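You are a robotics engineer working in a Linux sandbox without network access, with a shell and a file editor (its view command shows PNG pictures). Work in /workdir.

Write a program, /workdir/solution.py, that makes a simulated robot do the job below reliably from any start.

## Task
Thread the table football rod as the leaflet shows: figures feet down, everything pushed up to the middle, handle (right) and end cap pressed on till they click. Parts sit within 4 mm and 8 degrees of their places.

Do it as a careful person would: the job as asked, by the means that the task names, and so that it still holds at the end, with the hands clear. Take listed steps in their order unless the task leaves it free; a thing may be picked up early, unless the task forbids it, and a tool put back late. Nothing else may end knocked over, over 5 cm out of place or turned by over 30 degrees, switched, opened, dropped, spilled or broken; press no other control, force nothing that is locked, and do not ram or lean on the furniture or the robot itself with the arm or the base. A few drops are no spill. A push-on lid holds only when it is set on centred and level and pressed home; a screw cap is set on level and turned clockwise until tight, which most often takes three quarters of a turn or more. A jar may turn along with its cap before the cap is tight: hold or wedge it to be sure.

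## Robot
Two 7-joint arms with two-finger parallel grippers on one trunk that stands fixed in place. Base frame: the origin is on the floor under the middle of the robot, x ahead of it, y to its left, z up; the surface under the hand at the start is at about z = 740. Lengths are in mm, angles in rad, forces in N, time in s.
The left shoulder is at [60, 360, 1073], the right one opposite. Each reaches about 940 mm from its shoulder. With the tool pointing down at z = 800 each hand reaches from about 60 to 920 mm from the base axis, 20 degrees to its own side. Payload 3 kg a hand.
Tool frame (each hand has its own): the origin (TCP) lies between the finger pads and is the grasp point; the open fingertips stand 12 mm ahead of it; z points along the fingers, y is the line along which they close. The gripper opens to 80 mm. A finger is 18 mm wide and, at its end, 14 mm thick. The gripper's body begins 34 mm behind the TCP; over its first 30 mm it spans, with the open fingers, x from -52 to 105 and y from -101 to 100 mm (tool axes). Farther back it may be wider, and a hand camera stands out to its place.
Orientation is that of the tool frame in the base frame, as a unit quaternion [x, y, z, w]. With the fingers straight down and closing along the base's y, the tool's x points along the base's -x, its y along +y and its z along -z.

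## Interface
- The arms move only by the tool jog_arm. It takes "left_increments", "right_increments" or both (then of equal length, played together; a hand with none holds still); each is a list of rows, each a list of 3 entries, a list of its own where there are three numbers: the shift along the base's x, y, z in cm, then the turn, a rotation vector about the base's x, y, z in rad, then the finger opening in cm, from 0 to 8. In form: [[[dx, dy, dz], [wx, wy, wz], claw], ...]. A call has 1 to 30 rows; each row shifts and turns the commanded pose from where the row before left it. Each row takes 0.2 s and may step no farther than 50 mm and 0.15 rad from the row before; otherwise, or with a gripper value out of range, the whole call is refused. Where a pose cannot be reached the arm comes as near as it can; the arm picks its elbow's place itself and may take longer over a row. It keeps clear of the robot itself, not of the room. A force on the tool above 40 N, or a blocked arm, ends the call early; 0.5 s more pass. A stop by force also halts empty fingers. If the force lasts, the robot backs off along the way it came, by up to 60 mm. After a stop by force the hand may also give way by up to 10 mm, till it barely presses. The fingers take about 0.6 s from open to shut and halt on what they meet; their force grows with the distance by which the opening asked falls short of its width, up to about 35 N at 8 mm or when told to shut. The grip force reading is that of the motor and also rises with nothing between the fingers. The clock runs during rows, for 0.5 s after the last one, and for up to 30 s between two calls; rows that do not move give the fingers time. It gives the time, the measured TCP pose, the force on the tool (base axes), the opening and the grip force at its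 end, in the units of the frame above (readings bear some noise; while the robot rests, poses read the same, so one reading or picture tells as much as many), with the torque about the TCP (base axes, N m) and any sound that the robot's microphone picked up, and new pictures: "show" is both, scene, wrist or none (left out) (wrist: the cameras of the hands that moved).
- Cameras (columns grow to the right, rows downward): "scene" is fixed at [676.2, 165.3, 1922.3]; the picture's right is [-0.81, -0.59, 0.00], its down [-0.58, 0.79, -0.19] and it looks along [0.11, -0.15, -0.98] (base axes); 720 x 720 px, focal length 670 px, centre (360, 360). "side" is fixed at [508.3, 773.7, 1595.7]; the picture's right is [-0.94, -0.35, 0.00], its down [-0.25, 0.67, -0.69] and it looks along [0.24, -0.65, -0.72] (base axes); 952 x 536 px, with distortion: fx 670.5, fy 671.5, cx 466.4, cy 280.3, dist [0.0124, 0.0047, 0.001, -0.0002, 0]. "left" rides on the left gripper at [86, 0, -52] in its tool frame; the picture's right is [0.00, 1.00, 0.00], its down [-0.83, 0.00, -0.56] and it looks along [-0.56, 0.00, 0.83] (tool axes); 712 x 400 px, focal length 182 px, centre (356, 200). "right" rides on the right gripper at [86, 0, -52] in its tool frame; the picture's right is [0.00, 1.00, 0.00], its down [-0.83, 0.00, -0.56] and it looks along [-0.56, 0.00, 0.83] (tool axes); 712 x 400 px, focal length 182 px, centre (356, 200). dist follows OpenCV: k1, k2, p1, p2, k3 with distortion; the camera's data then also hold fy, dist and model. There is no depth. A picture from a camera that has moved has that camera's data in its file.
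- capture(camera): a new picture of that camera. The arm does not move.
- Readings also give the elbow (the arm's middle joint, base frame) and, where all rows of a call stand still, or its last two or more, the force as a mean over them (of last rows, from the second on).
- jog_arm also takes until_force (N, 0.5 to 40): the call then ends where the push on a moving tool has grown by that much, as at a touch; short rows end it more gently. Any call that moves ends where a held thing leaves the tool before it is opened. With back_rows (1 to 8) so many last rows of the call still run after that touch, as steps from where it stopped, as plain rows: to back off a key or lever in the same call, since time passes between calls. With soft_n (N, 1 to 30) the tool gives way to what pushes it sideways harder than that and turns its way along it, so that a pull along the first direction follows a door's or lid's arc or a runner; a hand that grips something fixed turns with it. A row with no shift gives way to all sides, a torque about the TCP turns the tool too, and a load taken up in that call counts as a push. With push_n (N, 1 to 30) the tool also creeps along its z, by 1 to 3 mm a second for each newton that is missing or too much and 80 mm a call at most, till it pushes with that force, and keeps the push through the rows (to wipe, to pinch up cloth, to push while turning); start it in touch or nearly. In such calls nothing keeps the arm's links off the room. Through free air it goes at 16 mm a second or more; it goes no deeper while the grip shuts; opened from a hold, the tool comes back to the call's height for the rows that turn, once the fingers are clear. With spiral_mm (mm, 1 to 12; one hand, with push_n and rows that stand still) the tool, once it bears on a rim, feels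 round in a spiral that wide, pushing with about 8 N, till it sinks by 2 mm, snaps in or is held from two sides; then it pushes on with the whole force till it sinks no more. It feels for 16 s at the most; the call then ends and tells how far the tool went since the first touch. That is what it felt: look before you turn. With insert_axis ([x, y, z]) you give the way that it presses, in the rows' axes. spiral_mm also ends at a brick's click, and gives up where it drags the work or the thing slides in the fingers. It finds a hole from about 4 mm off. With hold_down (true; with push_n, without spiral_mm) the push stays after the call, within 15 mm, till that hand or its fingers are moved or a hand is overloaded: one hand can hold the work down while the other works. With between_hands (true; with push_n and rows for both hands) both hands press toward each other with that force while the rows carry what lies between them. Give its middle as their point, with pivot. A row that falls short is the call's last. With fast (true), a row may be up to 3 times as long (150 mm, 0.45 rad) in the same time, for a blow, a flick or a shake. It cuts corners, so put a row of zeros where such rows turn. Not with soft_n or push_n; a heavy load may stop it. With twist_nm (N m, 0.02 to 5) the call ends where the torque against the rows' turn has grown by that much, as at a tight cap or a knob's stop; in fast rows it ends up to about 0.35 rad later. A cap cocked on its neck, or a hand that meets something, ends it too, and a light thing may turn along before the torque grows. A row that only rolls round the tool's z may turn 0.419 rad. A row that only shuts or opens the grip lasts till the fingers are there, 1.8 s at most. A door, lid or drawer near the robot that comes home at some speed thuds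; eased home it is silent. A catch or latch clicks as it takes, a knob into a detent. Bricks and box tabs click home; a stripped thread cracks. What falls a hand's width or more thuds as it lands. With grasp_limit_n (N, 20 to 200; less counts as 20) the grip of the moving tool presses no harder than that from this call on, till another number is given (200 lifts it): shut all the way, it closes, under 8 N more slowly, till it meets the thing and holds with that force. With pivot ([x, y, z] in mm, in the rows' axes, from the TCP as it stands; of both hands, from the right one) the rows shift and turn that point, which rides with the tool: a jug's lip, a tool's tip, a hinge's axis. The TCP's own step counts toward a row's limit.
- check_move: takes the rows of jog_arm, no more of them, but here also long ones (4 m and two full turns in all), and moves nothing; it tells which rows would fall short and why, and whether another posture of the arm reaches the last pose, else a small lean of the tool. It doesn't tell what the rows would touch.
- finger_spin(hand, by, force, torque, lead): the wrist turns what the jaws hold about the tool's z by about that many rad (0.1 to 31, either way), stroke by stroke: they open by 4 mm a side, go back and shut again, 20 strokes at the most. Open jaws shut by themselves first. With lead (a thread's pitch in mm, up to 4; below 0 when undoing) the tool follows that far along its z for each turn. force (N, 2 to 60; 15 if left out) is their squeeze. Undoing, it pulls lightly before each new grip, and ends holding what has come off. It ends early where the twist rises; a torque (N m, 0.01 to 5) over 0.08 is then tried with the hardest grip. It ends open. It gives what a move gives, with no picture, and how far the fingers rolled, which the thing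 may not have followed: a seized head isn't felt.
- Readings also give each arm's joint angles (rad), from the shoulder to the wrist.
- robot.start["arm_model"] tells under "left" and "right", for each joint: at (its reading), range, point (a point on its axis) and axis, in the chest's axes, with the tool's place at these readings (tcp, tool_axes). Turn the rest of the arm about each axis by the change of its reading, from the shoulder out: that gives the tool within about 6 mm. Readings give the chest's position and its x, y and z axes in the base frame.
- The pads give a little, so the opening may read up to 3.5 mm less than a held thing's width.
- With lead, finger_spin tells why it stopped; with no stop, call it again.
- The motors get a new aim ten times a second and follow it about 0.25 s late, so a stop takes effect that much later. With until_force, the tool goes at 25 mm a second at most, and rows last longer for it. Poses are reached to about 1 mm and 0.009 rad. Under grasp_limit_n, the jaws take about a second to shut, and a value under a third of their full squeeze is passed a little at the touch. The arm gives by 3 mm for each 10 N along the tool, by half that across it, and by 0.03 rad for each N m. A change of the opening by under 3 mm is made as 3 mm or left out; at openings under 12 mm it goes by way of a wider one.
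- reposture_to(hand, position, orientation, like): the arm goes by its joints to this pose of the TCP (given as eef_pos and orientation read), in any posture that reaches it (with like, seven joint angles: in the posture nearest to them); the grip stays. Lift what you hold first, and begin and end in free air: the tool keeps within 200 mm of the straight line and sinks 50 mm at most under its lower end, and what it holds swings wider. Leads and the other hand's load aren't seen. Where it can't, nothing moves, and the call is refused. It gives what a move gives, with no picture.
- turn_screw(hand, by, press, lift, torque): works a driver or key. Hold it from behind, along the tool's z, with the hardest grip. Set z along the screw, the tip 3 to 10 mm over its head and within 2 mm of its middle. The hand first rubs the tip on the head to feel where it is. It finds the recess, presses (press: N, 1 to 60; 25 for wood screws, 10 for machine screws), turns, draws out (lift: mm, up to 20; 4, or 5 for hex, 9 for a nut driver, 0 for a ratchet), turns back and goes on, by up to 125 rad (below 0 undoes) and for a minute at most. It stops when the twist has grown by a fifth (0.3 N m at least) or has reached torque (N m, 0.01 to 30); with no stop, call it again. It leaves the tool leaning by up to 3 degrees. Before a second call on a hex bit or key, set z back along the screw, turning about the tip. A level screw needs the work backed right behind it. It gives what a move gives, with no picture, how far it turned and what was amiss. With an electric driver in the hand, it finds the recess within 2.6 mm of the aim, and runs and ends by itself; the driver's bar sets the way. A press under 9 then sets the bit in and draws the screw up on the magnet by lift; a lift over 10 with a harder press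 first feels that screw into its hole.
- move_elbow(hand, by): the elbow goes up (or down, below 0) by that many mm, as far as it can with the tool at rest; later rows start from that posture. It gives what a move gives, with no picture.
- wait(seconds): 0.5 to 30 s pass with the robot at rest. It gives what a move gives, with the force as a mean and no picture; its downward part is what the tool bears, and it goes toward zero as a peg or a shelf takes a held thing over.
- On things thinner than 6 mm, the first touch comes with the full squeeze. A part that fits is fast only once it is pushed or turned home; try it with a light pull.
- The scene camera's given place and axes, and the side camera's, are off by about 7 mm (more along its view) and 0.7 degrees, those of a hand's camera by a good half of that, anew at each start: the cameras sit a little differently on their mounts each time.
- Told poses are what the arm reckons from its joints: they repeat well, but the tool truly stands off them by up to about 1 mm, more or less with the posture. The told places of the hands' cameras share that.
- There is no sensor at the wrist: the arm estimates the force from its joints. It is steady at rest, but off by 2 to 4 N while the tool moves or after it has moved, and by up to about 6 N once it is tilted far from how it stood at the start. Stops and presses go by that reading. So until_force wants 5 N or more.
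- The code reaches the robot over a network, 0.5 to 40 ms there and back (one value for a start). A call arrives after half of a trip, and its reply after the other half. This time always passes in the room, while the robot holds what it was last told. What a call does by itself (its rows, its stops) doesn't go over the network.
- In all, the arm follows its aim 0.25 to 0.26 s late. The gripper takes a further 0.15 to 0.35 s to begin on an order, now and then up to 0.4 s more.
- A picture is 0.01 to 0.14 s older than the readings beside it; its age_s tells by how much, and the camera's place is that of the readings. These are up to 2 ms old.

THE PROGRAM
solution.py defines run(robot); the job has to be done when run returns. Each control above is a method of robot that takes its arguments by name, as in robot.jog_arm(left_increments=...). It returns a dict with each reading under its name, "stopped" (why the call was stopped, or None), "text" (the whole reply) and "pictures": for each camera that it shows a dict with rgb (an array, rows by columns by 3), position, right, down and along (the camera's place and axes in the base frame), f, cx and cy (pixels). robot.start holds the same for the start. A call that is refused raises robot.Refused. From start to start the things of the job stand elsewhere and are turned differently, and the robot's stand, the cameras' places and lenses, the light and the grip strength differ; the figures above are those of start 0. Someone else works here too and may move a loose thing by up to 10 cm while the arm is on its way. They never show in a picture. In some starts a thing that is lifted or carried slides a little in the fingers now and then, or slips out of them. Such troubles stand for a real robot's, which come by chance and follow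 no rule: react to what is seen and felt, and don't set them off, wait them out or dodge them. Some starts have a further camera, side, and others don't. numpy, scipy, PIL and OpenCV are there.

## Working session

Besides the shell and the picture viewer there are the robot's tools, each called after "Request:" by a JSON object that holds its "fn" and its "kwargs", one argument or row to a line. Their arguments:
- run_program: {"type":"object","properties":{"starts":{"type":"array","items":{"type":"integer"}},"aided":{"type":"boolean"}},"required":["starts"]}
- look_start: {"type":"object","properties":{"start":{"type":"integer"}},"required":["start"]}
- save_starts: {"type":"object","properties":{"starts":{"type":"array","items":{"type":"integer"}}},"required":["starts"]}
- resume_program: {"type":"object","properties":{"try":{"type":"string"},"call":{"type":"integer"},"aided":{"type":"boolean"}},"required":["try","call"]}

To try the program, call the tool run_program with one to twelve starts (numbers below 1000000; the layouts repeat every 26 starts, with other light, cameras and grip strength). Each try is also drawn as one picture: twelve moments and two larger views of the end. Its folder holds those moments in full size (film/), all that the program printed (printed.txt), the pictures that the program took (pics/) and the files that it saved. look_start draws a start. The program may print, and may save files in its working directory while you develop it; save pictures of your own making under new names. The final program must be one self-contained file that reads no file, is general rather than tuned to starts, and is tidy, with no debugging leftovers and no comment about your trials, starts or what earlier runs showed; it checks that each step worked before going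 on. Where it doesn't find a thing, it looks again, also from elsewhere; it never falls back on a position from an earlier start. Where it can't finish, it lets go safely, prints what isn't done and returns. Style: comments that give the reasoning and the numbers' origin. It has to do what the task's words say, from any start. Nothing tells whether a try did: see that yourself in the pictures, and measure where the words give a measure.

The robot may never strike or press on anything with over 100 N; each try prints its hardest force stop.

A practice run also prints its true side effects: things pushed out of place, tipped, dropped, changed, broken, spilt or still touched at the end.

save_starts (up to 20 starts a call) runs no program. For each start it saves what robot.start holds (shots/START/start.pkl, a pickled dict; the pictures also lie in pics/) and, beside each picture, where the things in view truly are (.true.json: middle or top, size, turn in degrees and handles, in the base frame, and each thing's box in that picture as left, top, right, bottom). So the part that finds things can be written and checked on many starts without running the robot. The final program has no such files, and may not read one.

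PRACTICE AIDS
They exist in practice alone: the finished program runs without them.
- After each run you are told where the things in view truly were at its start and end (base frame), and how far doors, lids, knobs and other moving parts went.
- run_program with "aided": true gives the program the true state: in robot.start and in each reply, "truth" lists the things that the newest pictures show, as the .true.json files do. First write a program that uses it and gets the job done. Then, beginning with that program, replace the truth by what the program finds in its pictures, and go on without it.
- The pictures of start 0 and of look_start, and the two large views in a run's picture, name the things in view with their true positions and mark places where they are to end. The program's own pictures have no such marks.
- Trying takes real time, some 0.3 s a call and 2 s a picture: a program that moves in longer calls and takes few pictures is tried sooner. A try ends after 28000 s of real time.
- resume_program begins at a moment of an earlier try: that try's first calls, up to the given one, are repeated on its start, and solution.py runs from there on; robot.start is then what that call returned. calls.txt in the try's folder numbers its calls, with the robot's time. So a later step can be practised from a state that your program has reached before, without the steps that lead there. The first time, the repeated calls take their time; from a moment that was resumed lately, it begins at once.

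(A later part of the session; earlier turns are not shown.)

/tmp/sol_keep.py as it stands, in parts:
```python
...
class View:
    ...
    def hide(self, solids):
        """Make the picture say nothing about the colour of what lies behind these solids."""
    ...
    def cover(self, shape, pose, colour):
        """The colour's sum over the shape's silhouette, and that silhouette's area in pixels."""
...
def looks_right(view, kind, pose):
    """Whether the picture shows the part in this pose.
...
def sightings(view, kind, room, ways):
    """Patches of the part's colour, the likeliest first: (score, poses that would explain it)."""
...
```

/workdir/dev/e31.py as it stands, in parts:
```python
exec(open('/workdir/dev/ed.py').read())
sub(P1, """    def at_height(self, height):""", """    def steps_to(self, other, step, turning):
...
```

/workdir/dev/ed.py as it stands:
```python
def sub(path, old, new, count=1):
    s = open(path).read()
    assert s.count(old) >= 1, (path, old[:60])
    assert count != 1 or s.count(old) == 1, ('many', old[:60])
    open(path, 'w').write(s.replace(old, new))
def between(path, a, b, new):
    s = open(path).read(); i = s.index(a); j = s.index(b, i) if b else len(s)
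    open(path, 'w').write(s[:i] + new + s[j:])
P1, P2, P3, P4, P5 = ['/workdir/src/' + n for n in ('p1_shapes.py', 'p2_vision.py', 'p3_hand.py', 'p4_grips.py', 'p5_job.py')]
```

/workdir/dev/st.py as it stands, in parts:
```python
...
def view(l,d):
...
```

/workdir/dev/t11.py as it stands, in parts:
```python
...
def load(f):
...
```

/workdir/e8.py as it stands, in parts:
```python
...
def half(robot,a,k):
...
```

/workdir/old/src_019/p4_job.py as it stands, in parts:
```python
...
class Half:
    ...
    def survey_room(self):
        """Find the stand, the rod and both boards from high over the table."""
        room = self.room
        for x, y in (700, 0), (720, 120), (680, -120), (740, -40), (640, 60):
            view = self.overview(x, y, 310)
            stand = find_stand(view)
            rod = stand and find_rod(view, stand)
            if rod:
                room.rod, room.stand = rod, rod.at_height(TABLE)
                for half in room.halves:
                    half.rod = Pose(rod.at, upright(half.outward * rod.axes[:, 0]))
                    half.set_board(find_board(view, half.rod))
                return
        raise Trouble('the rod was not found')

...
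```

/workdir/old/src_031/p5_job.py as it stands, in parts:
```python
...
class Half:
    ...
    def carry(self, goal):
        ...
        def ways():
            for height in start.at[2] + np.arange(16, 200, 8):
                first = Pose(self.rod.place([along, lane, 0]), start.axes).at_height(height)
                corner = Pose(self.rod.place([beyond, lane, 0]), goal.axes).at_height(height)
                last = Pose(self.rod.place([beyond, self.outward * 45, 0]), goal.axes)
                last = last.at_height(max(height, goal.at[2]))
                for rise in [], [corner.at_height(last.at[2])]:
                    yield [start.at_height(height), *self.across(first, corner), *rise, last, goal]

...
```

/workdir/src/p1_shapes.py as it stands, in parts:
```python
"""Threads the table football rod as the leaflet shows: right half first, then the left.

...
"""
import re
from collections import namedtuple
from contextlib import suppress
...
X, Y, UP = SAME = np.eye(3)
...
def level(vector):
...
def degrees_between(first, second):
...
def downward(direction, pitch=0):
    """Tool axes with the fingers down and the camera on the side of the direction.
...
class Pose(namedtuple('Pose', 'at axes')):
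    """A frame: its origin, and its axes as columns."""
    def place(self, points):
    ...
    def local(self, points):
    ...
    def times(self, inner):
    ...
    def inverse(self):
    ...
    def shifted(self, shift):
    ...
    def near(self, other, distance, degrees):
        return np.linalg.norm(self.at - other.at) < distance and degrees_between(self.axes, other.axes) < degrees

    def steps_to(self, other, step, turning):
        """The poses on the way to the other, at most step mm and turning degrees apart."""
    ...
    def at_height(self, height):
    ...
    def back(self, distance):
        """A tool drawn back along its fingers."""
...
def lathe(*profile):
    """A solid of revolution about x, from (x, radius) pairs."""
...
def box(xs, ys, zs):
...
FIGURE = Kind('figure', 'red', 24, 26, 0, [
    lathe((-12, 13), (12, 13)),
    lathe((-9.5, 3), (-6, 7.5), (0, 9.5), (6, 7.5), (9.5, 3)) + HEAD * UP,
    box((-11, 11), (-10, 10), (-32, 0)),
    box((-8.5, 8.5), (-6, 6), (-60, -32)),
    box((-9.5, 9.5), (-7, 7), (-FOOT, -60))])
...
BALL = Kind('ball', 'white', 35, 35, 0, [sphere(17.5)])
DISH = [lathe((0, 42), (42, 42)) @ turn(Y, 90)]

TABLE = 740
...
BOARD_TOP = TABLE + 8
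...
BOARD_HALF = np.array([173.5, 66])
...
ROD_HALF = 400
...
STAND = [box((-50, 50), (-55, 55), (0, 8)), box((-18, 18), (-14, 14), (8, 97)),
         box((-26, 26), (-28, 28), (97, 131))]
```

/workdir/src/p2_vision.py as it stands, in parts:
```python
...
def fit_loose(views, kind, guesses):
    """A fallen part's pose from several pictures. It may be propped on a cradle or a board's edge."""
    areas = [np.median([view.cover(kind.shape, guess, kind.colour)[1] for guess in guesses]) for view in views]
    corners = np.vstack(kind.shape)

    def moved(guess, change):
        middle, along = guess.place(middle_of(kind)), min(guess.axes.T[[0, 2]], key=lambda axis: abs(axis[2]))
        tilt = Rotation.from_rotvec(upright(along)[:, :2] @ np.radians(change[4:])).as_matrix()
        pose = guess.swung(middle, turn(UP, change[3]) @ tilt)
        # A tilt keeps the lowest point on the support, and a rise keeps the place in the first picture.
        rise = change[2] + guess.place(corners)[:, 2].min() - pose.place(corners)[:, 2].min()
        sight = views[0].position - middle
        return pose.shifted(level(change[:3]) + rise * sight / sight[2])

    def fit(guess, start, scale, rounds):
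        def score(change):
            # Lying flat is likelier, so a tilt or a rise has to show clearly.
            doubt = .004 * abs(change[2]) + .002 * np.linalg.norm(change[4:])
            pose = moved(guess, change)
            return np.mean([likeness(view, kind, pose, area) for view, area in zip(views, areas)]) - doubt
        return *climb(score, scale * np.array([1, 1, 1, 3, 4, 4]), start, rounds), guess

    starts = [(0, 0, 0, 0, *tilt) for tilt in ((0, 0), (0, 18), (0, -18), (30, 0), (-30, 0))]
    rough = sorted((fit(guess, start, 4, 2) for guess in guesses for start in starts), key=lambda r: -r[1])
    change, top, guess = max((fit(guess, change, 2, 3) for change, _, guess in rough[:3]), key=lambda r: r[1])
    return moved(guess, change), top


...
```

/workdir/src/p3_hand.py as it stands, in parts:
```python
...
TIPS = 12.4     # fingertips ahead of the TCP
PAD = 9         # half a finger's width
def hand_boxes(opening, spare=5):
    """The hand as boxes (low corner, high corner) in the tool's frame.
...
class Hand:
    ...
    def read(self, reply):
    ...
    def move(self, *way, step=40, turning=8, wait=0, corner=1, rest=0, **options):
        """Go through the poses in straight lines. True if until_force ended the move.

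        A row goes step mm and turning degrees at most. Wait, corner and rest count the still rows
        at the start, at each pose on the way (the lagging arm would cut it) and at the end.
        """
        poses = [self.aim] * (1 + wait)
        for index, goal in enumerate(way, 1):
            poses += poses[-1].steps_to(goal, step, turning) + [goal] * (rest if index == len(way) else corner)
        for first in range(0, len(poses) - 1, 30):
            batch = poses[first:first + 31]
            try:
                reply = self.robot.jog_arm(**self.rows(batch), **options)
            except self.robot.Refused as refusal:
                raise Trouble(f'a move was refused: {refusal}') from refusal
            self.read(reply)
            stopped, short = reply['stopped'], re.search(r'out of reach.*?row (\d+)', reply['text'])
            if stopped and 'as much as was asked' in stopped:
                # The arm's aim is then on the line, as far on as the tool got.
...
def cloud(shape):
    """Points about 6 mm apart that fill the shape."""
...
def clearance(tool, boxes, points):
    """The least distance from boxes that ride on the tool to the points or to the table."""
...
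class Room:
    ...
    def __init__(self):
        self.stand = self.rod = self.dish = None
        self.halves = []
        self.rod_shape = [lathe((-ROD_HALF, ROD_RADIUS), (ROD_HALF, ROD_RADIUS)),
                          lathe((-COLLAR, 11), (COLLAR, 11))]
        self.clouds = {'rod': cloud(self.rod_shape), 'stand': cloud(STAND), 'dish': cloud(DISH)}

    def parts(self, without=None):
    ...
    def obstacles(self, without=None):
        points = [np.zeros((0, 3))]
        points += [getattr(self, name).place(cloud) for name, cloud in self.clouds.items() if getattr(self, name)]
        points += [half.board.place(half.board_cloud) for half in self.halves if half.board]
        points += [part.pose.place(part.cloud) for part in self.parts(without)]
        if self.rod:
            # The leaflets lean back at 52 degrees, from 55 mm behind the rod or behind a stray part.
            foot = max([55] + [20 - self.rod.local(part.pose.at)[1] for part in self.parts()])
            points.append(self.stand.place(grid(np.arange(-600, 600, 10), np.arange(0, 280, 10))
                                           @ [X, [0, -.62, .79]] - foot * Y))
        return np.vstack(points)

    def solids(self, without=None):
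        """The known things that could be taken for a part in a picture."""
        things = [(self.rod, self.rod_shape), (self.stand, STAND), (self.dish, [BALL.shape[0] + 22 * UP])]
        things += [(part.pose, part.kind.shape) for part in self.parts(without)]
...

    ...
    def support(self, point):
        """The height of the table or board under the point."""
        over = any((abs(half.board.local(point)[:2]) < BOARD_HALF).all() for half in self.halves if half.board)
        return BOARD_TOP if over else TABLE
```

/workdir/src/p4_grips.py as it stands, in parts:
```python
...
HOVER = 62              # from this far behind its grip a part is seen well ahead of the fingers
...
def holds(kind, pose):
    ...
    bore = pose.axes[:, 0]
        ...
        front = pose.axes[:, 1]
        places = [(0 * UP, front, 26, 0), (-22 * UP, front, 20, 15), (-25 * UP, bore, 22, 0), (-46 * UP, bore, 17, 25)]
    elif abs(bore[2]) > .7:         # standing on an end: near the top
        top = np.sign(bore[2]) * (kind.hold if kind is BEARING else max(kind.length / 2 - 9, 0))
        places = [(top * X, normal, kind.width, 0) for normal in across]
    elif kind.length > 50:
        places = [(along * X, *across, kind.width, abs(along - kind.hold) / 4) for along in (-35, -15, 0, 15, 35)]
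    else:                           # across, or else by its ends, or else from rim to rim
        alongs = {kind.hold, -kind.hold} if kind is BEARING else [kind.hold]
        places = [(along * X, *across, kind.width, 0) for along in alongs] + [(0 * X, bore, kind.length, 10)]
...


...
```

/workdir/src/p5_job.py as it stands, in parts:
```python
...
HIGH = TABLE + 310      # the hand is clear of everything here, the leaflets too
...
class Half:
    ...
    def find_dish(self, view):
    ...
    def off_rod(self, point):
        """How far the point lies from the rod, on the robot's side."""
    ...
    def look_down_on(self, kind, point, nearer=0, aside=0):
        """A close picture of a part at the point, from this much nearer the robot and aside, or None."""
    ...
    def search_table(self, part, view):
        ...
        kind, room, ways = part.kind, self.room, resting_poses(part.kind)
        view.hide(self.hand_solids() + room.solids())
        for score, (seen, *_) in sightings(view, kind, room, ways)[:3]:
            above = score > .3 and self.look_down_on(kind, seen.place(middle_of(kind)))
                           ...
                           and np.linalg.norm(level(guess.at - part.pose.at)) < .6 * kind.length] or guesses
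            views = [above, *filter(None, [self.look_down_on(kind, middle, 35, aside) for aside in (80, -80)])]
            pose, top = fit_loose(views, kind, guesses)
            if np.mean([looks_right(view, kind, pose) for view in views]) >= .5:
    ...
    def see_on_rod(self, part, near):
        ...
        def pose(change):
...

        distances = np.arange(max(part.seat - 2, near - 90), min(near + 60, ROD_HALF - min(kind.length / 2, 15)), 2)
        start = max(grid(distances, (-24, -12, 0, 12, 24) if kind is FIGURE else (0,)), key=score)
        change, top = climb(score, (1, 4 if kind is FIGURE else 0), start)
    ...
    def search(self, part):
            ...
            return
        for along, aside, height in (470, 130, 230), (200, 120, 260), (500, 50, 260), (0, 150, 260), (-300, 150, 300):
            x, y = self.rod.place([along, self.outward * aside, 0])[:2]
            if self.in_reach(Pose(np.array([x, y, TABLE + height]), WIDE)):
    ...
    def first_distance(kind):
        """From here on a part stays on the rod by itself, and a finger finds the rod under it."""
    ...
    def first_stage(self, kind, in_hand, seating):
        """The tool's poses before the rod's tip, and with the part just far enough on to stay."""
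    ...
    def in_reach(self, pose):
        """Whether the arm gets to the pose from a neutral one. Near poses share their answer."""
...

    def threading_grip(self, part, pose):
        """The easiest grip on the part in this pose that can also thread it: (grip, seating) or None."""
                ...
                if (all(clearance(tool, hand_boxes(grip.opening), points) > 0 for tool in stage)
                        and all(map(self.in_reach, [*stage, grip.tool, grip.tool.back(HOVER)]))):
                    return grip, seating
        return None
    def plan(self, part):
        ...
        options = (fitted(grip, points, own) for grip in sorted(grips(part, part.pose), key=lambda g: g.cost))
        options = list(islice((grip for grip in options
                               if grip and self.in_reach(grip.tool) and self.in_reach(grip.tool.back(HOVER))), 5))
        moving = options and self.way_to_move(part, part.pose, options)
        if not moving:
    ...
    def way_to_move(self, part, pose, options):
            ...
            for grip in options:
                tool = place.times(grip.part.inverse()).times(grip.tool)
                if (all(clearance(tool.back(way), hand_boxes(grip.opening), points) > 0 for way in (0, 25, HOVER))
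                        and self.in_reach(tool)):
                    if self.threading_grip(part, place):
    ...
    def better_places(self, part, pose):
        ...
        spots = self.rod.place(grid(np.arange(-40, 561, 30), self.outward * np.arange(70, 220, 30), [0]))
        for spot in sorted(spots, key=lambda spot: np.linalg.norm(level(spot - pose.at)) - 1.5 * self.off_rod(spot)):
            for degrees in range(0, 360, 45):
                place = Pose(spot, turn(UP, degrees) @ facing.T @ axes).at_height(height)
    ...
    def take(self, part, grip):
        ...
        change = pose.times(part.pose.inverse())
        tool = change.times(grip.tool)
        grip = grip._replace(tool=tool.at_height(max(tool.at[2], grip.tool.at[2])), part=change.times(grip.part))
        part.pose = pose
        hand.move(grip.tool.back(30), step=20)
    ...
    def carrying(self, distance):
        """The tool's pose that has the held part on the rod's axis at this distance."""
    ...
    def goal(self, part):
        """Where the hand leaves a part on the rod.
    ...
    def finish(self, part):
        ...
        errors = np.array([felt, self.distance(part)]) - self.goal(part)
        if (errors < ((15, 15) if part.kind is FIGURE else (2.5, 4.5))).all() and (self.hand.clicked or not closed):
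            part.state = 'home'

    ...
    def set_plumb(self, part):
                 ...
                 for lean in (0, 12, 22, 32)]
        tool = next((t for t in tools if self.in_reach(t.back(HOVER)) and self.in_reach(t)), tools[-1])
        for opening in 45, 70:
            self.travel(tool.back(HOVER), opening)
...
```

```bash
cd /workdir && sed -n 1,290p src/p5_job.py
```

```text
# ---------------------------------------------------------------- the job

HIGH = TABLE + 310      # the hand is clear of everything here, the leaflets too
HAND_ROOM = 126         # from the rod to a part to be taken: half the hand, a bearing's radius, play


class Half:
    """One hand, with its board and its half of the rod. Outward is +1 on the left, -1 on the right."""

    def __init__(self, robot, room, side, outward, last):
        self.hand, self.room, self.outward = Hand(robot, side), room, outward
        self.parked = Pose(np.array([450, outward * 420, HIGH]), WIDE)
        self.rod = None         # at the rod's middle, x along this half
        self.board = self.board_home = None
        # The part in the fingers, the grip that took it, and its pose in the tool's frame.
        self.held = self.grip = self.in_hand = None
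        self.reach = {}
        self.seating = SAME     # the axes that it is to have in the rod's frame
        self.parts, seat = [], COLLAR
        points = [grid(*[np.linspace(-half, half, int(half / 3)) for half in BOARD_HALF], [0])]
        for kind, along, across in ORDER + [(last, *LAST_CRADLE)]:
            cradle = resting_poses(kind)[0].shifted([along, -outward * across, 0])
            self.parts.append(Part(kind, cradle, ROD_HALF - DEPTH[kind.name] if kind is last else seat))
            points.append(cloud(cradle_shape(kind)) + level(cradle.at))
            seat += kind.length
        self.board_cloud = np.vstack(points)
        room.halves.append(self)

    # ------------------------------------------------------------ getting about

    def gap(self, tool, points, sag=0):
        """The least distance to the points from the hand in this pose, or its load, which may sag."""
        gaps = [clearance(tool, hand_boxes(max(self.hand.opening, self.hand.width)), points)]
        if self.held:
            load = [(solid.min(0), solid.max(0)) for solid in self.held.kind.shape]
            gaps += [clearance(tool.times(self.in_hand).shifted(-drop * UP), load, points) for drop in {0, sag}]
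        return min(gaps)

    def free(self, ways, margin):
        """Those of the ways that keep the margin all along."""
        points = self.room.obstacles()
        return (way for way in ways if all(
            self.gap(pose, points) > margin
            for first, second in zip(way, way[1:]) for pose in first.steps_to(second, 8, 3.5)))

    @staticmethod
    def across(first, last):
        """From one pose to another within the wrist's range: upright, and if need be by way of WIDE."""
        ends = [Pose(pose.at, turn_onto(pose.axes[:, 2], -UP) @ pose.axes) for pose in (first, last)]
        turned = abs(heading(ends[0].axes) - heading(ends[1].axes))
        way = [first, last]
        if turned > 20:
            way[1:1] = [end for end, pose in zip(ends, way) if pose.axes[2, 2] > -.75]
        if turned > 150:
            way.insert(1 + (first.axes[2, 2] > -.75), Pose((first.at + last.at) / 2, WIDE))
        return way

    def route(self, goal):
        """The lowest way to the pose that is clear and in reach, or None: up, across, down."""
        start, points = self.hand.aim, self.room.obstacles()
        margin = np.clip(min(self.gap(start, points), self.gap(goal, points)) - 1, 0, 8)

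        def crossing(lead, height, tail):
            return [*lead, *self.across(lead[-1].at_height(height), tail[0].at_height(height)), *tail]

        def ways():
            # Far out, the arm may reach only at less than the higher end's height.
            low, high = sorted([start.at[2], goal.at[2]])
            for height in [*np.arange(high, low - 1, -30), *np.arange(max(high + 15, TABLE + 130), HIGH + 1, 20)]:
                yield crossing([start], height, [goal])
                # Under the rod, the hand has to go in and out from the robot's side.
                for aside in 40, 90:
                    yield crossing([start, start.shifted(-aside * X)], height, [goal])
                    yield crossing([start], height, [goal.shifted(-aside * X), goal])

        clear = self.free(ways(), margin)
        # With none, the hand stands nearer to something than it should, and has to leave upward.
        first = list(islice(clear, 1)) or self.free([crossing([start], HIGH, [goal])[1:]], 0)
        for way in chain(first, clear):
            if self.hand.reaches(*way, slack=10):
                return [pose for before, pose in zip([start, *way], way) if not pose.near(before, .1, .1)]
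        return None

    def travel(self, goal, opening=None):
        hand = self.hand
        if opening is not None:
            hand.opening = opening
        way = self.route(goal)
        if way is None:
            # A joint may have run into its stop. High over the table the arm can unwind.
            upward = self.route(hand.aim.shifted(-90 * X).at_height(HIGH))
            if upward is not None:
                hand.move(*upward)
                hand.reposture(self.parked)
                way = self.route(goal)
        if way is None:
            raise Trouble('there is no way for the arm')
        hand.move(*way or [goal], step=30 if self.held else 40, rest=1)
        self.arrive(goal)

    def arrive(self, goal):
        self.hand.settle()
        if np.linalg.norm(self.hand.pose.at - goal.at) > 12:
            raise Trouble('the arm did not get there')

    def carry(self, goal):
        """Take the held part to the rod's tip so that it has little to fall, and nothing to hit.

        It goes as low as there is room, down the free lane of the board. It crosses to the rod
        only beyond the tip, since the hand could not get at a part that lay under the rod.
        """
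        hand, start, room = self.hand, self.hand.aim, self.room
        along, lane = self.rod.local(start.at)[:2]
        if room.support(start.at) > TABLE and any(part.state == 'cradle' for part in self.parts):
            lane = self.rod.local(self.board.place(self.board.local(start.at) * X))[1]
        beyond = max(self.rod.local(goal.at)[0], ROD_HALF + 70)
        first, corner, last = [Pose(self.rod.place([*point, 0]), axes) for point, axes in (
            ((along, lane), start.axes), ((beyond, lane), goal.axes), ((beyond, self.outward * 55), goal.axes))]
        corners = [pose.at_height(0) for pose in (start, *self.across(first, corner), last, goal)]
        poses = [pose for begin, end in zip(corners, corners[1:])
                 for pose in (begin, *begin.steps_to(end, 30, 7.5))]

        # A long part can slide or droop by 40 mm between the pads before it leaves them.
        points, sag = room.obstacles(), 40 * (self.held.kind is FIGURE or self.held.kind.length > 50)
        heights = [next((height for height in np.arange(TABLE + 20, HIGH, 6)
                         if self.gap(pose.at_height(height), points, sag) > 8), HIGH) for pose in poses]
        heights[0], heights[-1] = max(heights[0], start.at[2] + 12), max(heights[-1], goal.at[2])
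        # Be up a row before a thing and a row after it, and climb 35 mm a row at most.
        rows = np.arange(len(poses))
        heights = (heights - 35 * np.maximum(abs(rows - rows[:, None]) - 1, 0)).max(1)
        ways = ([pose.at_height(height + extra) for pose, height in zip(poses, heights)] + [goal]
                for extra in (0, 10, 25))
        way = next(self.free(ways, 3), None)
        if way and hand.reaches(*way[::3], goal, slack=10):
            hand.move(start.shifted(8 * UP), *start.shifted(8 * UP).steps_to(way[0], 30, 8), *way, step=48, corner=0)
            self.arrive(goal)
        else:
            self.travel(goal)

    def park(self):
        self.travel(self.parked)

    def overview(self, x, y, height):
        self.travel(Pose(np.array([x, y, TABLE + height]), WIDE), 80)
        return self.hand.look()

    # ------------------------------------------------------------ the rod

    def survey_room(self):
        """Find the stand, the rod, both boards and the dish from high over the table."""
        room = self.room
        for x, y in (700, 0), (720, 120), (680, -120), (740, -40), (640, 60):
            view = self.overview(x, y, 310)
            stand = find_stand(view)
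            rod = stand and find_rod(view, stand)
            if rod:
                room.rod, room.stand = rod, rod.at_height(TABLE)
                for half in room.halves:
                    half.rod = Pose(rod.at, upright(half.outward * rod.axes[:, 0]))
                    half.set_board(find_board(view, half.rod))
                return
        raise Trouble('the rod was not found')

    def find_dish(self, view):
        view.hide(self.hand_solids() + self.room.solids())
        for _, [pose] in sightings(view, BALL, self.room, [Pose(22 * UP, SAME)]):
            if self.off_rod(pose.at) > 0 and self.room.support(pose.at) == TABLE and looks_right(view, BALL, pose):
                self.room.dish = Pose(pose.at, SAME).at_height(TABLE)
                return

    def hand_solids(self):
        return [self.hand.pose.place(box(*zip(low, high))) for low, high in hand_boxes(self.hand.width)[3:]]

    def over_rod(self, distance, height=0):
        return Pose(self.rod.place([distance, 0, height]), self.rod.axes @ FLIP)

    def off_rod(self, point):
        """How far the point lies from the rod, on the robot's side."""
        return self.outward * self.rod.local(point)[1]

    def feel_rod(self):
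        """Measure this half of the rod by touch, which also takes out this arm's own errors."""
        hand, points = self.hand, []
        for distance in 240, 375:
            self.travel(self.over_rod(distance, 55), 50)
            if hand.touch(self.over_rod(distance, 0), 8):
                raise Trouble('something lies on the rod')
            hand.grip(0, grasp_limit_n=20)      # the arm gives way until the rod is between the pads
            if abs(hand.width - 2 * ROD_RADIUS) > 2:
                raise Trouble('the rod is not where it was seen')
            points.append(hand.pose.at)
            hand.relax()
            hand.grip(40)
            hand.move(hand.aim.back(45))
        along = upright(points[1] - points[0])
        self.rod = Pose(level(points[1]) - 375 * along[:, 0] + self.rod.at[2] * UP, along)

        hand.grip(0, grasp_limit_n=200)
        if not hand.touch(self.over_rod(375, 8), 5):
            raise Trouble('the top of the rod was not felt')
        self.rod = self.rod.at_height(hand.pose.at[2] - TIPS - ROD_RADIUS)
        hand.move(self.over_rod(375, 40))
        self.travel(self.over_rod(ROD_HALF + PAD + 25, -2))
        if not hand.touch(self.over_rod(ROD_HALF + PAD - 20, -2), 5):
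            raise Trouble("the rod's tip was not felt")
        self.rod = self.rod.shifted((self.rod.local(hand.pose.at)[0] - PAD - ROD_HALF) * along[:, 0])
        hand.move(self.over_rod(ROD_HALF + PAD + 20, 20))
        self.room.rod = Pose(self.rod.at, upright(self.outward * along[:, 0]))

    # ------------------------------------------------------------ the board

    def set_board(self, board):
        if board:
            self.board = board
            for part in self.parts:
                if part.state == 'cradle':
                    part.pose = board.times(part.cradle)

    def survey_board(self):
        middle = self.board.at if self.board else self.rod.place([220, 0, 0]) - 140 * X
        for back, aside, height in (25, 0, 210), (0, 80, 260), (50, -80, 300):
            view = self.overview(middle[0] - back, middle[1] + aside, height)
            board = find_board(view, self.rod)
            if board:
                self.set_board(board)
                self.board_home = self.board_home or board
                return view
        raise Trouble('the board was not found')

    def drag_board(self, goal):
        """Press the open fingertips on the lane between the cradles, and slide the board along."""
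        hand, board = self.hand, self.board
        goal = goal.shifted(7 * unit(goal.at - board.at))   # the arm lags the pull by this much
        press = Pose(np.array([-10, 7 * self.outward, TIPS]), downward(self.outward * Y, 6))
        self.travel(board.times(press).shifted(30 * UP), 80)
        if not hand.touch(board.times(press).shifted(-8 * UP), 6):
            raise Trouble('the board was not felt')
        start, end = hand.aim, goal.times(press).at_height(hand.aim.at[2])
        with suppress(Jolt):    # it has to be one call of at most 30 rows, for the press to last
            hand.move(end, step=max(6, np.linalg.norm(end.at - start.at) / 25),
                      turning=max(1.4, degrees_between(start.axes, end.axes) / 25), wait=4, push_n=24)
        hand.settle()
        hand.move(hand.aim.shifted(45 * UP), step=15, rest=2)
        hand.settle()
        self.set_board(goal)

    def draw_board_out(self):
        """Draw the board from under the rod, until the hand fits between its parts and the rod.

        Returns the last view of the board.
        """
        # The board turns only in part with the fingers, so each further pull draws it out more.
        for spare in 14, 19, 24, 29:
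            view = self.survey_board()
            way = LAST_CRADLE[1] + HAND_ROOM + spare - self.off_rod(self.board.at)
            cradles = [part.pose.at for part in self.parts if part.state == 'cradle']
            if way > -25 and all(self.off_rod(point) > HAND_ROOM + 2 for point in cradles):
                return view
            self.drag_board(Pose(self.board.at + way * self.outward * self.rod.axes[:, 1], self.rod.axes))
        raise Trouble('the board does not come out from under the rod')

    def put_board_back(self):
        """Push the board back to its place, with the open fingertips at its near edge."""
        hand = self.hand
        edge = Pose(np.array([0, self.outward * (BOARD_HALF[1] + PAD), TIPS - 5.5]), downward(self.outward * Y))
        for _ in range(4):
            self.survey_board()
            board, home = self.board, self.board_home
            if np.linalg.norm(home.at - board.at) < 25 and degrees_between(board.axes, home.axes) < 15:
                return
            start, end = board.times(edge), board.towards(home, .93).times(edge)
            behind = start.shifted(10 * start.axes[:, 0])
            self.travel(behind.back(30), 80)
            if hand.touch(behind, 6):
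                hand.move(hand.aim.back(1.5))
            for pose in start, end:
                if hand.touch(pose.at_height(hand.aim.at[2]), 15):      # sliding takes about 4 N
                    break
            hand.move(hand.aim.shifted(6 * hand.aim.axes[:, 0]).back(35))
        raise Trouble('the board is not back in its place')

    # ------------------------------------------------------------ looking for a part

    def look_down_on(self, kind, point, nearer=0, aside=0):
        """A close picture of a part at the point, from this much nearer the robot and aside, or None."""
        hand, points = self.hand, self.room.obstacles()
        # The picture ends 14 degrees behind the camera's plumb line, and must hold the whole part.
        nearer += .375 * np.ptp(np.vstack(kind.shape), axis=0).max()
```

```bash
cd /workdir && python3 - <<'E'
exec(open('dev/ed.py').read())
between(P1, '"""Threads the table', "import re\n", '''"""Threads the table football rod as the leaflet shows: the right half first, then the left.

Each hand serves its own half. It finds the stand, the rod and its board of parts with its own
camera, draws the board clear of the rod and feels for the rod's tip. Then it takes one part after
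the other: look, grip, thread, push home, look again. A part that slips or is not where it was is
searched for and taken as it lies. At the end the figures are set plumb and the board is put back.
Lengths are in mm, forces in N.
"""
''')
sub(P1, "        return np.linalg.norm(self.at - other.at) < distance and degrees_between(self.axes, other.axes) < degrees\n",
"        return (np.linalg.norm(self.at - other.at) < distance\n                and degrees_between(self.axes, other.axes) < degrees)\n")
sub(P2, "    areas = [np.median([view.cover(kind.shape, guess, kind.colour)[1] for guess in guesses]) for view in views]\n",
"    areas = [np.median([view.cover(kind.shape, guess, kind.colour)[1] for guess in guesses])\n             for view in views]\n")
sub(P3, "            poses += poses[-1].steps_to(goal, step, turning) + [goal] * (rest if index == len(way) else corner)\n",
"            poses += poses[-1].steps_to(goal, step, turning)\n            poses += [goal] * (rest if index == len(way) else corner)\n")
sub(P3, "        points += [getattr(self, name).place(cloud) for name, cloud in self.clouds.items() if getattr(self, name)]\n",
"        points += [pose.place(own) for pose, own in zip((self.rod, self.stand, self.dish), self.clouds) if pose]\n".replace("own) for pose, own in zip((self.rod, self.stand, self.dish), self.clouds) if pose]", "own)\n                   for pose, own in zip((self.rod, self.stand, self.dish), self.clouds) if pose]"))
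sub(P3, "        self.clouds = {'rod': cloud(self.rod_shape), 'stand': cloud(STAND), 'dish': cloud(DISH)}\n",
"        self.clouds = [cloud(shape) for shape in (self.rod_shape, STAND, DISH)]\n")
sub(P3, """        over = any((abs(half.board.local(point)[:2]) < BOARD_HALF).all() for half in self.halves if half.board)
        return BOARD_TOP if over else TABLE
""", """        boards = [half.board for half in self.halves if half.board]
        return BOARD_TOP if any((abs(b.local(point)[:2]) < BOARD_HALF).all() for b in boards) else TABLE
""")
sub(P4, "        places = [(0 * UP, front, 26, 0), (-22 * UP, front, 20, 15), (-25 * UP, bore, 22, 0), (-46 * UP, bore, 17, 25)]\n",
"        places = [(0 * UP, front, 26, 0), (-22 * UP, front, 20, 15),\n                  (-25 * UP, bore, 22, 0), (-46 * UP, bore, 17, 25)]\n")
sub(P4, "        places = [(along * X, *across, kind.width, abs(along - kind.hold) / 4) for along in (-35, -15, 0, 15, 35)]\n",
"        places = [(along * X, *across, kind.width, abs(along - kind.hold) / 4)\n                  for along in (-35, -15, 0, 15, 35)]\n")
sub(P5, """        self.held = self.grip = self.in_hand = None
        self.reach = {}
        self.seating = SAME     # the axes that it is to have in the rod's frame
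""", """        self.held = self.grip = self.in_hand = None
        self.seating = SAME     # the axes that it is to have in the rod's frame
        self.reach = {}         # what the arm has said so far about poses
""")
sub(P5, """            load = [(solid.min(0), solid.max(0)) for solid in self.held.kind.shape]
            gaps += [clearance(tool.times(self.in_hand).shifted(-drop * UP), load, points) for drop in {0, sag}]
""", """            load, boxes = tool.times(self.in_hand), [(s.min(0), s.max(0)) for s in self.held.kind.shape]
            gaps += [clearance(load.shifted(-drop * UP), boxes, points) for drop in {0, sag}]
""")
sub(P5, """            # Far out, the arm may reach only at less than the higher end's height.
            low, high = sorted([start.at[2], goal.at[2]])
            for height in [*np.arange(high, low - 1, -30), *np.arange(max(high + 15, TABLE + 130), HIGH + 1, 20)]:
""", """            low, high = sorted([start.at[2], goal.at[2]])
            lower = np.arange(high, low - 1, -30)       # far out, the arm reaches better low down
            higher = np.arange(max(high + 15, TABLE + 130), HIGH + 1, 20)
            for height in chain(lower, higher):
""")
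sub(P5, """        first, corner, last = [Pose(self.rod.place([*point, 0]), axes) for point, axes in (
            ((along, lane), start.axes), ((beyond, lane), goal.axes), ((beyond, self.outward * 55), goal.axes))]
""", """        first = Pose(self.rod.place([along, lane, 0]), start.axes)
        corner = Pose(self.rod.place([beyond, lane, 0]), goal.axes)
        last = Pose(self.rod.place([beyond, self.outward * 55, 0]), goal.axes)
""")
sub(P5, "            hand.move(start.shifted(8 * UP), *start.shifted(8 * UP).steps_to(way[0], 30, 8), *way, step=48, corner=0)\n",
"            lifted = start.shifted(8 * UP)      # out of the cradle\n            hand.move(lifted, *lifted.steps_to(way[0], 30, 8), *way, step=48, corner=0)\n")
sub(P5, '"""Find the stand, the rod, both boards and the dish from high over the table."""', '"""Find the stand, the rod and both boards from high over the table."""')
sub(P5, """    def find_dish(self, view):
        view.hide(self.hand_solids() + self.room.solids())
        for _, [pose] in sightings(view, BALL, self.room, [Pose(22 * UP, SAME)]):
            if self.off_rod(pose.at) > 0 and self.room.support(pose.at) == TABLE and looks_right(view, BALL, pose):
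                self.room.dish = Pose(pose.at, SAME).at_height(TABLE)
                return

    def hand_solids(self):
        return [self.hand.pose.place(box(*zip(low, high))) for low, high in hand_boxes(self.hand.width)[3:]]
""", '''    def find_dish(self, view):
        """The dish is as brown as the table, so it is known by the white ball in it."""
        room = self.room
        self.hide_known(view)
        for _, [ball] in sightings(view, BALL, room, [Pose(BALL_HEIGHT * UP, SAME)]):
            if self.off_rod(ball.at) > 0 and room.support(ball.at) == TABLE and looks_right(view, BALL, ball):
                room.dish = Pose(ball.at, SAME).at_height(TABLE)
                return

    def hide_known(self, view):
        """Blank the fingers and the known things in a picture that has just been taken."""
        fingers = [box(*zip(low, high)) for low, high in hand_boxes(self.hand.width)[3:]]
        view.hide([self.hand.pose.place(solid) for solid in fingers] + self.room.solids())
''')
sub(P5, "                view.hide(self.hand_solids() + self.room.solids())\n", "                self.hide_known(view)\n")
sub(P5, "        view.hide(self.hand_solids() + room.solids())\n", "        self.hide_known(view)\n")
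sub(P1, "DISH = [lathe(", "BALL_HEIGHT = 22\nDISH = [lathe(")
sub(P3, "[BALL.shape[0] + 22 * UP])]", "[BALL.shape[0] + BALL_HEIGHT * UP])]")
sub(P3, "        things = [(self.rod, self.rod_shape), (self.stand, STAND), (self.dish, [BALL.shape[0] + BALL_HEIGHT * UP])]\n",
"        ball = self.dish and self.dish.shifted(BALL_HEIGHT * UP)\n        things = [(self.rod, self.rod_shape), (self.stand, STAND), (ball, BALL.shape)]\n")
sub(P5, "        edge = Pose(np.array([0, self.outward * (BOARD_HALF[1] + PAD), TIPS - 5.5]), downward(self.outward * Y))\n",
"        near_side = self.outward * Y\n        edge = Pose((BOARD_HALF[1] + PAD) * near_side + (TIPS - 5.5) * UP, downward(near_side))\n")
sub(P5, "            if np.linalg.norm(home.at - board.at) < 25 and degrees_between(board.axes, home.axes) < 15:\n",
"            if board.near(home, 25, 15):    # half of what would count as out of place\n")
sub(P5, "            views = [above, *filter(None, [self.look_down_on(kind, middle, 35, aside) for aside in (80, -80)])]\n",
"            sideways = [self.look_down_on(kind, middle, 35, aside) for aside in (80, -80)]\n            views = [above, *filter(None, sideways)]\n")
sub(P5, "        distances = np.arange(max(part.seat - 2, near - 90), min(near + 60, ROD_HALF - min(kind.length / 2, 15)), 2)\n",
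"        outermost = ROD_HALF - min(kind.length / 2, 15)\n        distances = np.arange(max(part.seat - 2, near - 90), min(near + 60, outermost), 2)\n")
sub(P5, "        for along, aside, height in (470, 130, 230), (200, 120, 260), (500, 50, 260), (0, 150, 260), (-300, 150, 300):\n",
"        for along, aside, height in [(470, 130, 230), (200, 120, 260), (500, 50, 260),\n                                     (0, 150, 260), (-300, 150, 300)]:\n")
sub(P5, """        options = list(islice((grip for grip in options
                               if grip and self.in_reach(grip.tool) and self.in_reach(grip.tool.back(HOVER))), 5))
""", """        options = list(islice((grip for grip in options if grip and self.can_approach(grip.tool)), 5))
""")
sub(P5, "                        and all(map(self.in_reach, [*stage, grip.tool, grip.tool.back(HOVER)]))):\n",
"                        and all(map(self.in_reach, stage)) and self.can_approach(grip.tool)):\n")
sub(P5, "        tool = next((t for t in tools if self.in_reach(t.back(HOVER)) and self.in_reach(t)), tools[-1])\n",
"        tool = next(filter(self.can_approach, tools), tools[-1])\n")
sub(P5, "    def threading_grip(", "    def can_approach(self, tool):\n        return self.in_reach(tool) and self.in_reach(tool.back(HOVER))\n\n    def threading_grip(")
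sub(P5, """                tool = place.times(grip.part.inverse()).times(grip.tool)
                if (all(clearance(tool.back(way), hand_boxes(grip.opening), points) > 0 for way in (0, 25, HOVER))
""", """                tool, boxes = place.times(grip.part.inverse()).times(grip.tool), hand_boxes(grip.opening)
                if (all(clearance(tool.back(way), boxes, points) > 0 for way in (0, 25, HOVER))
""")
sub(P5, "        for spot in sorted(spots, key=lambda spot: np.linalg.norm(level(spot - pose.at)) - 1.5 * self.off_rod(spot)):\n",
"        # Near ones first, but well away from the rod, which hinders the hand.\n        for spot in sorted(spots, key=lambda s: np.linalg.norm(level(s - pose.at)) - 1.5 * self.off_rod(s)):\n")
sub(P5, """        tool = change.times(grip.tool)
        grip = grip._replace(tool=tool.at_height(max(tool.at[2], grip.tool.at[2])), part=change.times(grip.part))
""", """        tool = change.times(grip.tool).at_height(grip.tool.at[2])
        grip = grip._replace(tool=tool, part=change.times(grip.part))
""")
sub(P5, """            with suppress(Jolt):
                hand.move(self.first_stage(part.kind, self.in_hand, self.seating)[1], step=2, rest=1, soft_n=5)
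""", """            with suppress(Jolt):
                hand.move(self.carrying(self.first_distance(part.kind)), step=2, rest=1, soft_n=5)
""")
sub(P5, """        if (errors < ((15, 15) if part.kind is FIGURE else (2.5, 4.5))).all() and (self.hand.clicked or not closed):
""", """        allowed = (15, 15) if part.kind is FIGURE else (2.5, 4.5)
        if (errors < allowed).all() and (self.hand.clicked or not closed):
""")
E
awk 'length>110{print FILENAME":"FNR": "$0}' src/p*.py; sed -n '/def look_down_on/,$p' src/p5_job.py | sed -n '/def thread/,$p' | sed -n '/def thread(/,$p'
```

```text
    def thread(self, part):
        """Bring the part on to the rod's tip, feeling round for the bore if it does not go.

        Returns whether it still sits in the fingers as it was taken.
        """
        hand, kind = self.hand, part.kind
        self.carry(self.carrying(ROD_HALF + GAP))
        moved = self.load_moved()
        if moved:
            if self.in_hand.local(PAD_MIDDLE * UP)[2] > FIGURE.width / 2:
                raise Trouble('the figure hangs by its round head, and would swing and jam')
            hand.move(hand.aim.shifted(15 * self.rod.axes[:, 0]))
            hand.move(self.carrying(ROD_HALF + 20), step=15, rest=1)
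            hand.settle()
        part.on_tip = True
        depth = min(20, DEPTH.get(kind.name, 30) - 10)
        # The rod has to part the squeezed rubber, which takes more force.
        force = 25 if kind is BUMPER else 12
        hand.clicked = False
        # The chamfers catch about 2.5 mm. A part slides between the pads, mostly downward.
        along, pads = self.rod.axes[:, 0], hand.aim.axes[:, 1]
        upward = UP if abs(pads @ along) > .7 else unit(np.cross(along, pads))
        upward = upward * np.sign(upward[2] + 1e-6)
        for lift, aside in [(z, 0) for z in (0, 3, -3, 6, -6, 9)] + list(grid((0, 4, -4), (3.5, -3.5))):
            shift = lift * upward + aside * np.cross(along, upward)
            if lift or aside:
                hand.move(self.carrying(ROD_HALF + 5).shifted(shift), step=8)
            hand.touch(self.carrying(ROD_HALF - depth).shifted(shift), force, step=5)
            got = (self.carrying(ROD_HALF).at - hand.pose.at) @ self.rod.axes[:, 0]
            if got > 7:
                break
            hand.move(self.carrying(ROD_HALF + 5).shifted(shift), step=8)
        else:
            hand.move(self.carrying(ROD_HALF + 20))
            if kind.name in DEPTH:      # then it has its closed end to the rod
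                self.in_hand = self.in_hand.times(Pose(0 * X, turn(UP, 180)))
            raise Trouble(f'the {kind.name} does not go on the rod')
        # The rod now tells where the part sits in the fingers.
        hand.relax()
        self.in_hand = Pose(hand.pose.local(self.on_rod(kind, ROD_HALF - got).at), self.in_hand.axes)
        return not moved and got > depth - 3

    def bring(self, part):
        """Get a part from the board or the table on to the rod, or else to a better place."""
        usual = part.state == 'cradle'
        if usual:
            if self.off_rod(part.pose.at) < HAND_ROOM:
                self.draw_board_out()
            grip, place = self.usual_grip(part), None
            self.seating = self.lean_for(part, grip.tool.inverse().times(grip.part))
        else:
            grip, self.seating, place = self.plan(part)
        self.take(part, grip)
        if not usual:
            self.lift()
        if place:
            self.put_down(place)
        elif self.thread(part) and usual:
            self.set_on_rod(part, self.held_distance())
        else:
            self.leave_on_tip(part)

    def leave_on_tip(self, part):
        """This grip would foul the rod farther on: slide the part just far enough to take it anew."""
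        hand = self.hand
        # A part that is askew in the fingers binds, till the hand gives way and the rod has turned it.
        for _ in range(3):
            with suppress(Jolt):
                hand.move(self.carrying(self.first_distance(part.kind)), step=2, rest=1, soft_n=5)
            hand.settle()
            distance = self.held_distance()
            self.in_hand = Pose(hand.pose.local(self.on_rod(part.kind, distance).at), self.in_hand.axes)
            if distance < self.first_distance(part.kind) + 8:
                self.set_on_rod(part, distance)
                self.let_go()
                part.state = 'lost'
                return
        hand.move(self.carrying(ROD_HALF + 20), step=4, soft_n=5)
        hand.settle()
        raise Trouble(f'the {part.kind.name} binds on the rod')

    def held_distance(self):
        return self.rod.local(self.hand.pose.place(self.in_hand.at))[0] - self.held.kind.length / 2

    def take_on_rod(self, part):
        hand, kind = self.hand, part.kind
        in_hand = Pose(np.array([-kind.hold, 0, PAD_MIDDLE]), FLIP)
        self.seating = self.lean_for(part, in_hand)
        pose = self.on_rod(kind, self.distance(part), self.seating)
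        grip = Grip(pose.times(in_hand.inverse()), pose, kind.width, kind.width + 16, 0)
        self.travel(grip.tool.back(HOVER), grip.opening)
        if hand.touch(grip.tool, 8) and hand.pose.at[2] > grip.tool.at[2] + 3:
            raise Trouble(f'the fingers met something over the {kind.name}')
        self.close(part, grip)
        self.in_hand = Pose(hand.pose.local(pose.at), FLIP)

    def goal(self, part):
        """Where the hand leaves a part on the rod.

        The next part pushes a figure the last stretch, over which it swings into hanging plumb.
        This also spares the arm the reach to the middle with the hand upright.
        """
        return max(part.seat + 35, 200) if part.kind is FIGURE else part.seat

    def push_home(self, part):
        """Slide the held part inward until it rests on the one before it."""
        hand, goal = self.hand, self.goal(part)
        if part.kind is FIGURE:
            hand.move(self.carrying(min(goal, self.held_distance())), step=10)
            return
        if self.held_distance() > goal + 10:
            hand.move(self.carrying(goal + 10), step=10)
        for force in 8, 16:
            hand.touch(self.carrying(goal - 6), force)
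            if self.held_distance() < goal + 2.5:
                break

    def press_on(self, part):
        """Press the handle or cap on until it clicks.

        The arm gives 1.6 N a mm, so its aim goes up to 24 mm beyond, for just under 40 N.
        """
        hand = self.hand
        hand.touch(self.carrying(part.seat), 12)
        for beyond in 0, 5, 10, 14, 17, 20, 22, 24:
            if hand.clicked:
                return
            hand.move(self.carrying(part.seat - beyond), step=2.5, rest=1)

    def finish(self, part):
        """Take a part that is on the rod to its place, let go, and look whether it is there."""
        if not self.held:
            self.take_on_rod(part)
        closed = part.kind.name in DEPTH
        (self.press_on if closed else self.push_home)(part)
        felt = self.held_distance()
        self.set_on_rod(part, felt)
        self.let_go()
        if not self.see_on_rod(part, felt):
            raise Trouble(f'the {part.kind.name} is not on the rod')
        # Touch is good to 1 mm and the picture to 2.5; a figure's place is not final yet.
        errors = np.array([felt, self.distance(part)]) - self.goal(part)
        allowed = (15, 15) if part.kind is FIGURE else (2.5, 4.5)
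        if (errors < allowed).all() and (self.hand.clicked or not closed):
            part.state = 'home'

    def break_off(self, part):
        """After a failed step: get the hand empty and clear, and count the part as lost."""
        hand = self.hand
        if self.held:
            part.pose = hand.pose.times(self.in_hand)
        if part.state == 'held' and hand.width > self.grip.width / 3:
            part.state = 'lost'     # if putting it down fails as well, the fingers just open
            self.load_moved()
            grip = self.grip._replace(part=self.grip.tool.times(self.in_hand))
            moving = self.way_to_move(part, Pose(part.pose.at, grip.part.axes), [grip])
            if hand.pose.at[2] < grip.tool.at[2] + 10:
                self.lift()
            self.put_down(moving[1] if moving else grip.part)
        else:
            self.let_go()
        part.state = 'lost'

    def fit(self, part):
        steps = {'lost': self.search, 'cradle': self.bring, 'loose': self.bring, 'rod': self.finish}
        failed = False
        for _ in range(40):
            if part.state == 'home':
                return
            try:
                (self.break_off if failed else steps[part.state])(part)
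                failed = False
            except Stuck:
                raise
            except Trouble as trouble:
                failed = True
        raise Stuck(f'the {part.kind.name} would not go to its place')

    def set_plumb(self, part):
        """Friction can keep a figure some 7 degrees askew. Pads that close on its head right it."""
        hand, head = self.hand, self.on_rod(FIGURE, part.seat).place((HEAD + 3) * UP)
        tools = [Pose(head, self.rod.axes @ turn(X, -self.outward * lean) @ FLIP).back(PAD_MIDDLE)
                 for lean in (0, 12, 22, 32)]
        tool = next(filter(self.can_approach, tools), tools[-1])
        for opening in 45, 70:
            self.travel(tool.back(HOVER), opening)
            if not hand.touch(tool, 8):
                hand.grip(0, grasp_limit_n=20)
            pinched = -5 < hand.width - HEAD_WIDTH < 1
            hand.grip(opening)
            hand.move(tool.back(HOVER))
            if pinched:
                return
        raise Trouble('a figure does not hang feet down')

    def prepare(self):
        """Make room for the hand and measure the rod. After a mishap, look at everything anew."""
        for again in False, True, True:
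            try:
                if again:
                    self.hand.grip(50)
                    self.let_go()
                    self.survey_room()
                self.find_dish(self.survey_board())
                self.draw_board_out()
                return self.feel_rod()
            except Trouble as trouble:
                reason = trouble
        raise reason

    def assemble(self):
        self.prepare()
        for part in self.parts:
            self.fit(part)
        for part in self.parts:
            if part.kind is FIGURE:
                self.set_plumb(part)

    def work(self):
        """Do this half and tidy up, whatever happens. Returns what is left undone."""
        undone = []
        for step in self.assemble, self.put_board_back, self.park:
            try:
                step()
            except Trouble as trouble:
                undone.append(f'{self.hand.side} half: {trouble}')
                with suppress(Trouble):
                    self.break_off(self.held) if self.held else self.let_go()
        missing = [part.kind.name for part in self.parts if part.state != 'home']
        return undone + [f'not on the {self.hand.side} half: {", ".join(missing)}'] * bool(missing)


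def run(robot):
    room = Room()
    right, left = Half(robot, room, 'right', -1, HANDLE), Half(robot, room, 'left', 1, CAP)
    try:
        left.park()
        right.survey_room()
    except Trouble as trouble:
        print(f'Nothing is done: {trouble}.')
        return
    undone = right.work() + left.work()
    print('Not done: ' + '; '.join(undone) + '.' if undone else 'The rod is threaded.')
```

```bash
cd /workdir; ls; wc -l src/*; cat mk.sh
```

```text
__pycache__
base.py
boards.pkl
crop.py
dev
e1.py
e10.py
e11.py
e2.py
e3.py
e4.py
e5.py
e6.py
e7.py
e8.py
e9.py
kin.py
lib0.py
mk.sh
mont.py
old
pics
runs
shots
solution.py
src
start0
v
   58 src/dev.py
   24 src/dev_inject.py
    1 src/dev_plumb.py
   19 src/dev_skip.py
  242 src/p1_shapes.py
  308 src/p2_vision.py
  227 src/p3_hand.py
  105 src/p4_grips.py
  853 src/p5_job.py
   11 src/x1.py
   12 src/x2.py
   51 src/x_drop.py
   11 src/x_head.py
 1922 total
cd /workdir/src; cat p1_*.py p2_*.py p3_*.py p4_*.py p5_*.py > ../solution.py; [ "$1" = final ] || cat dev.py "$@" >> ../solution.py
```

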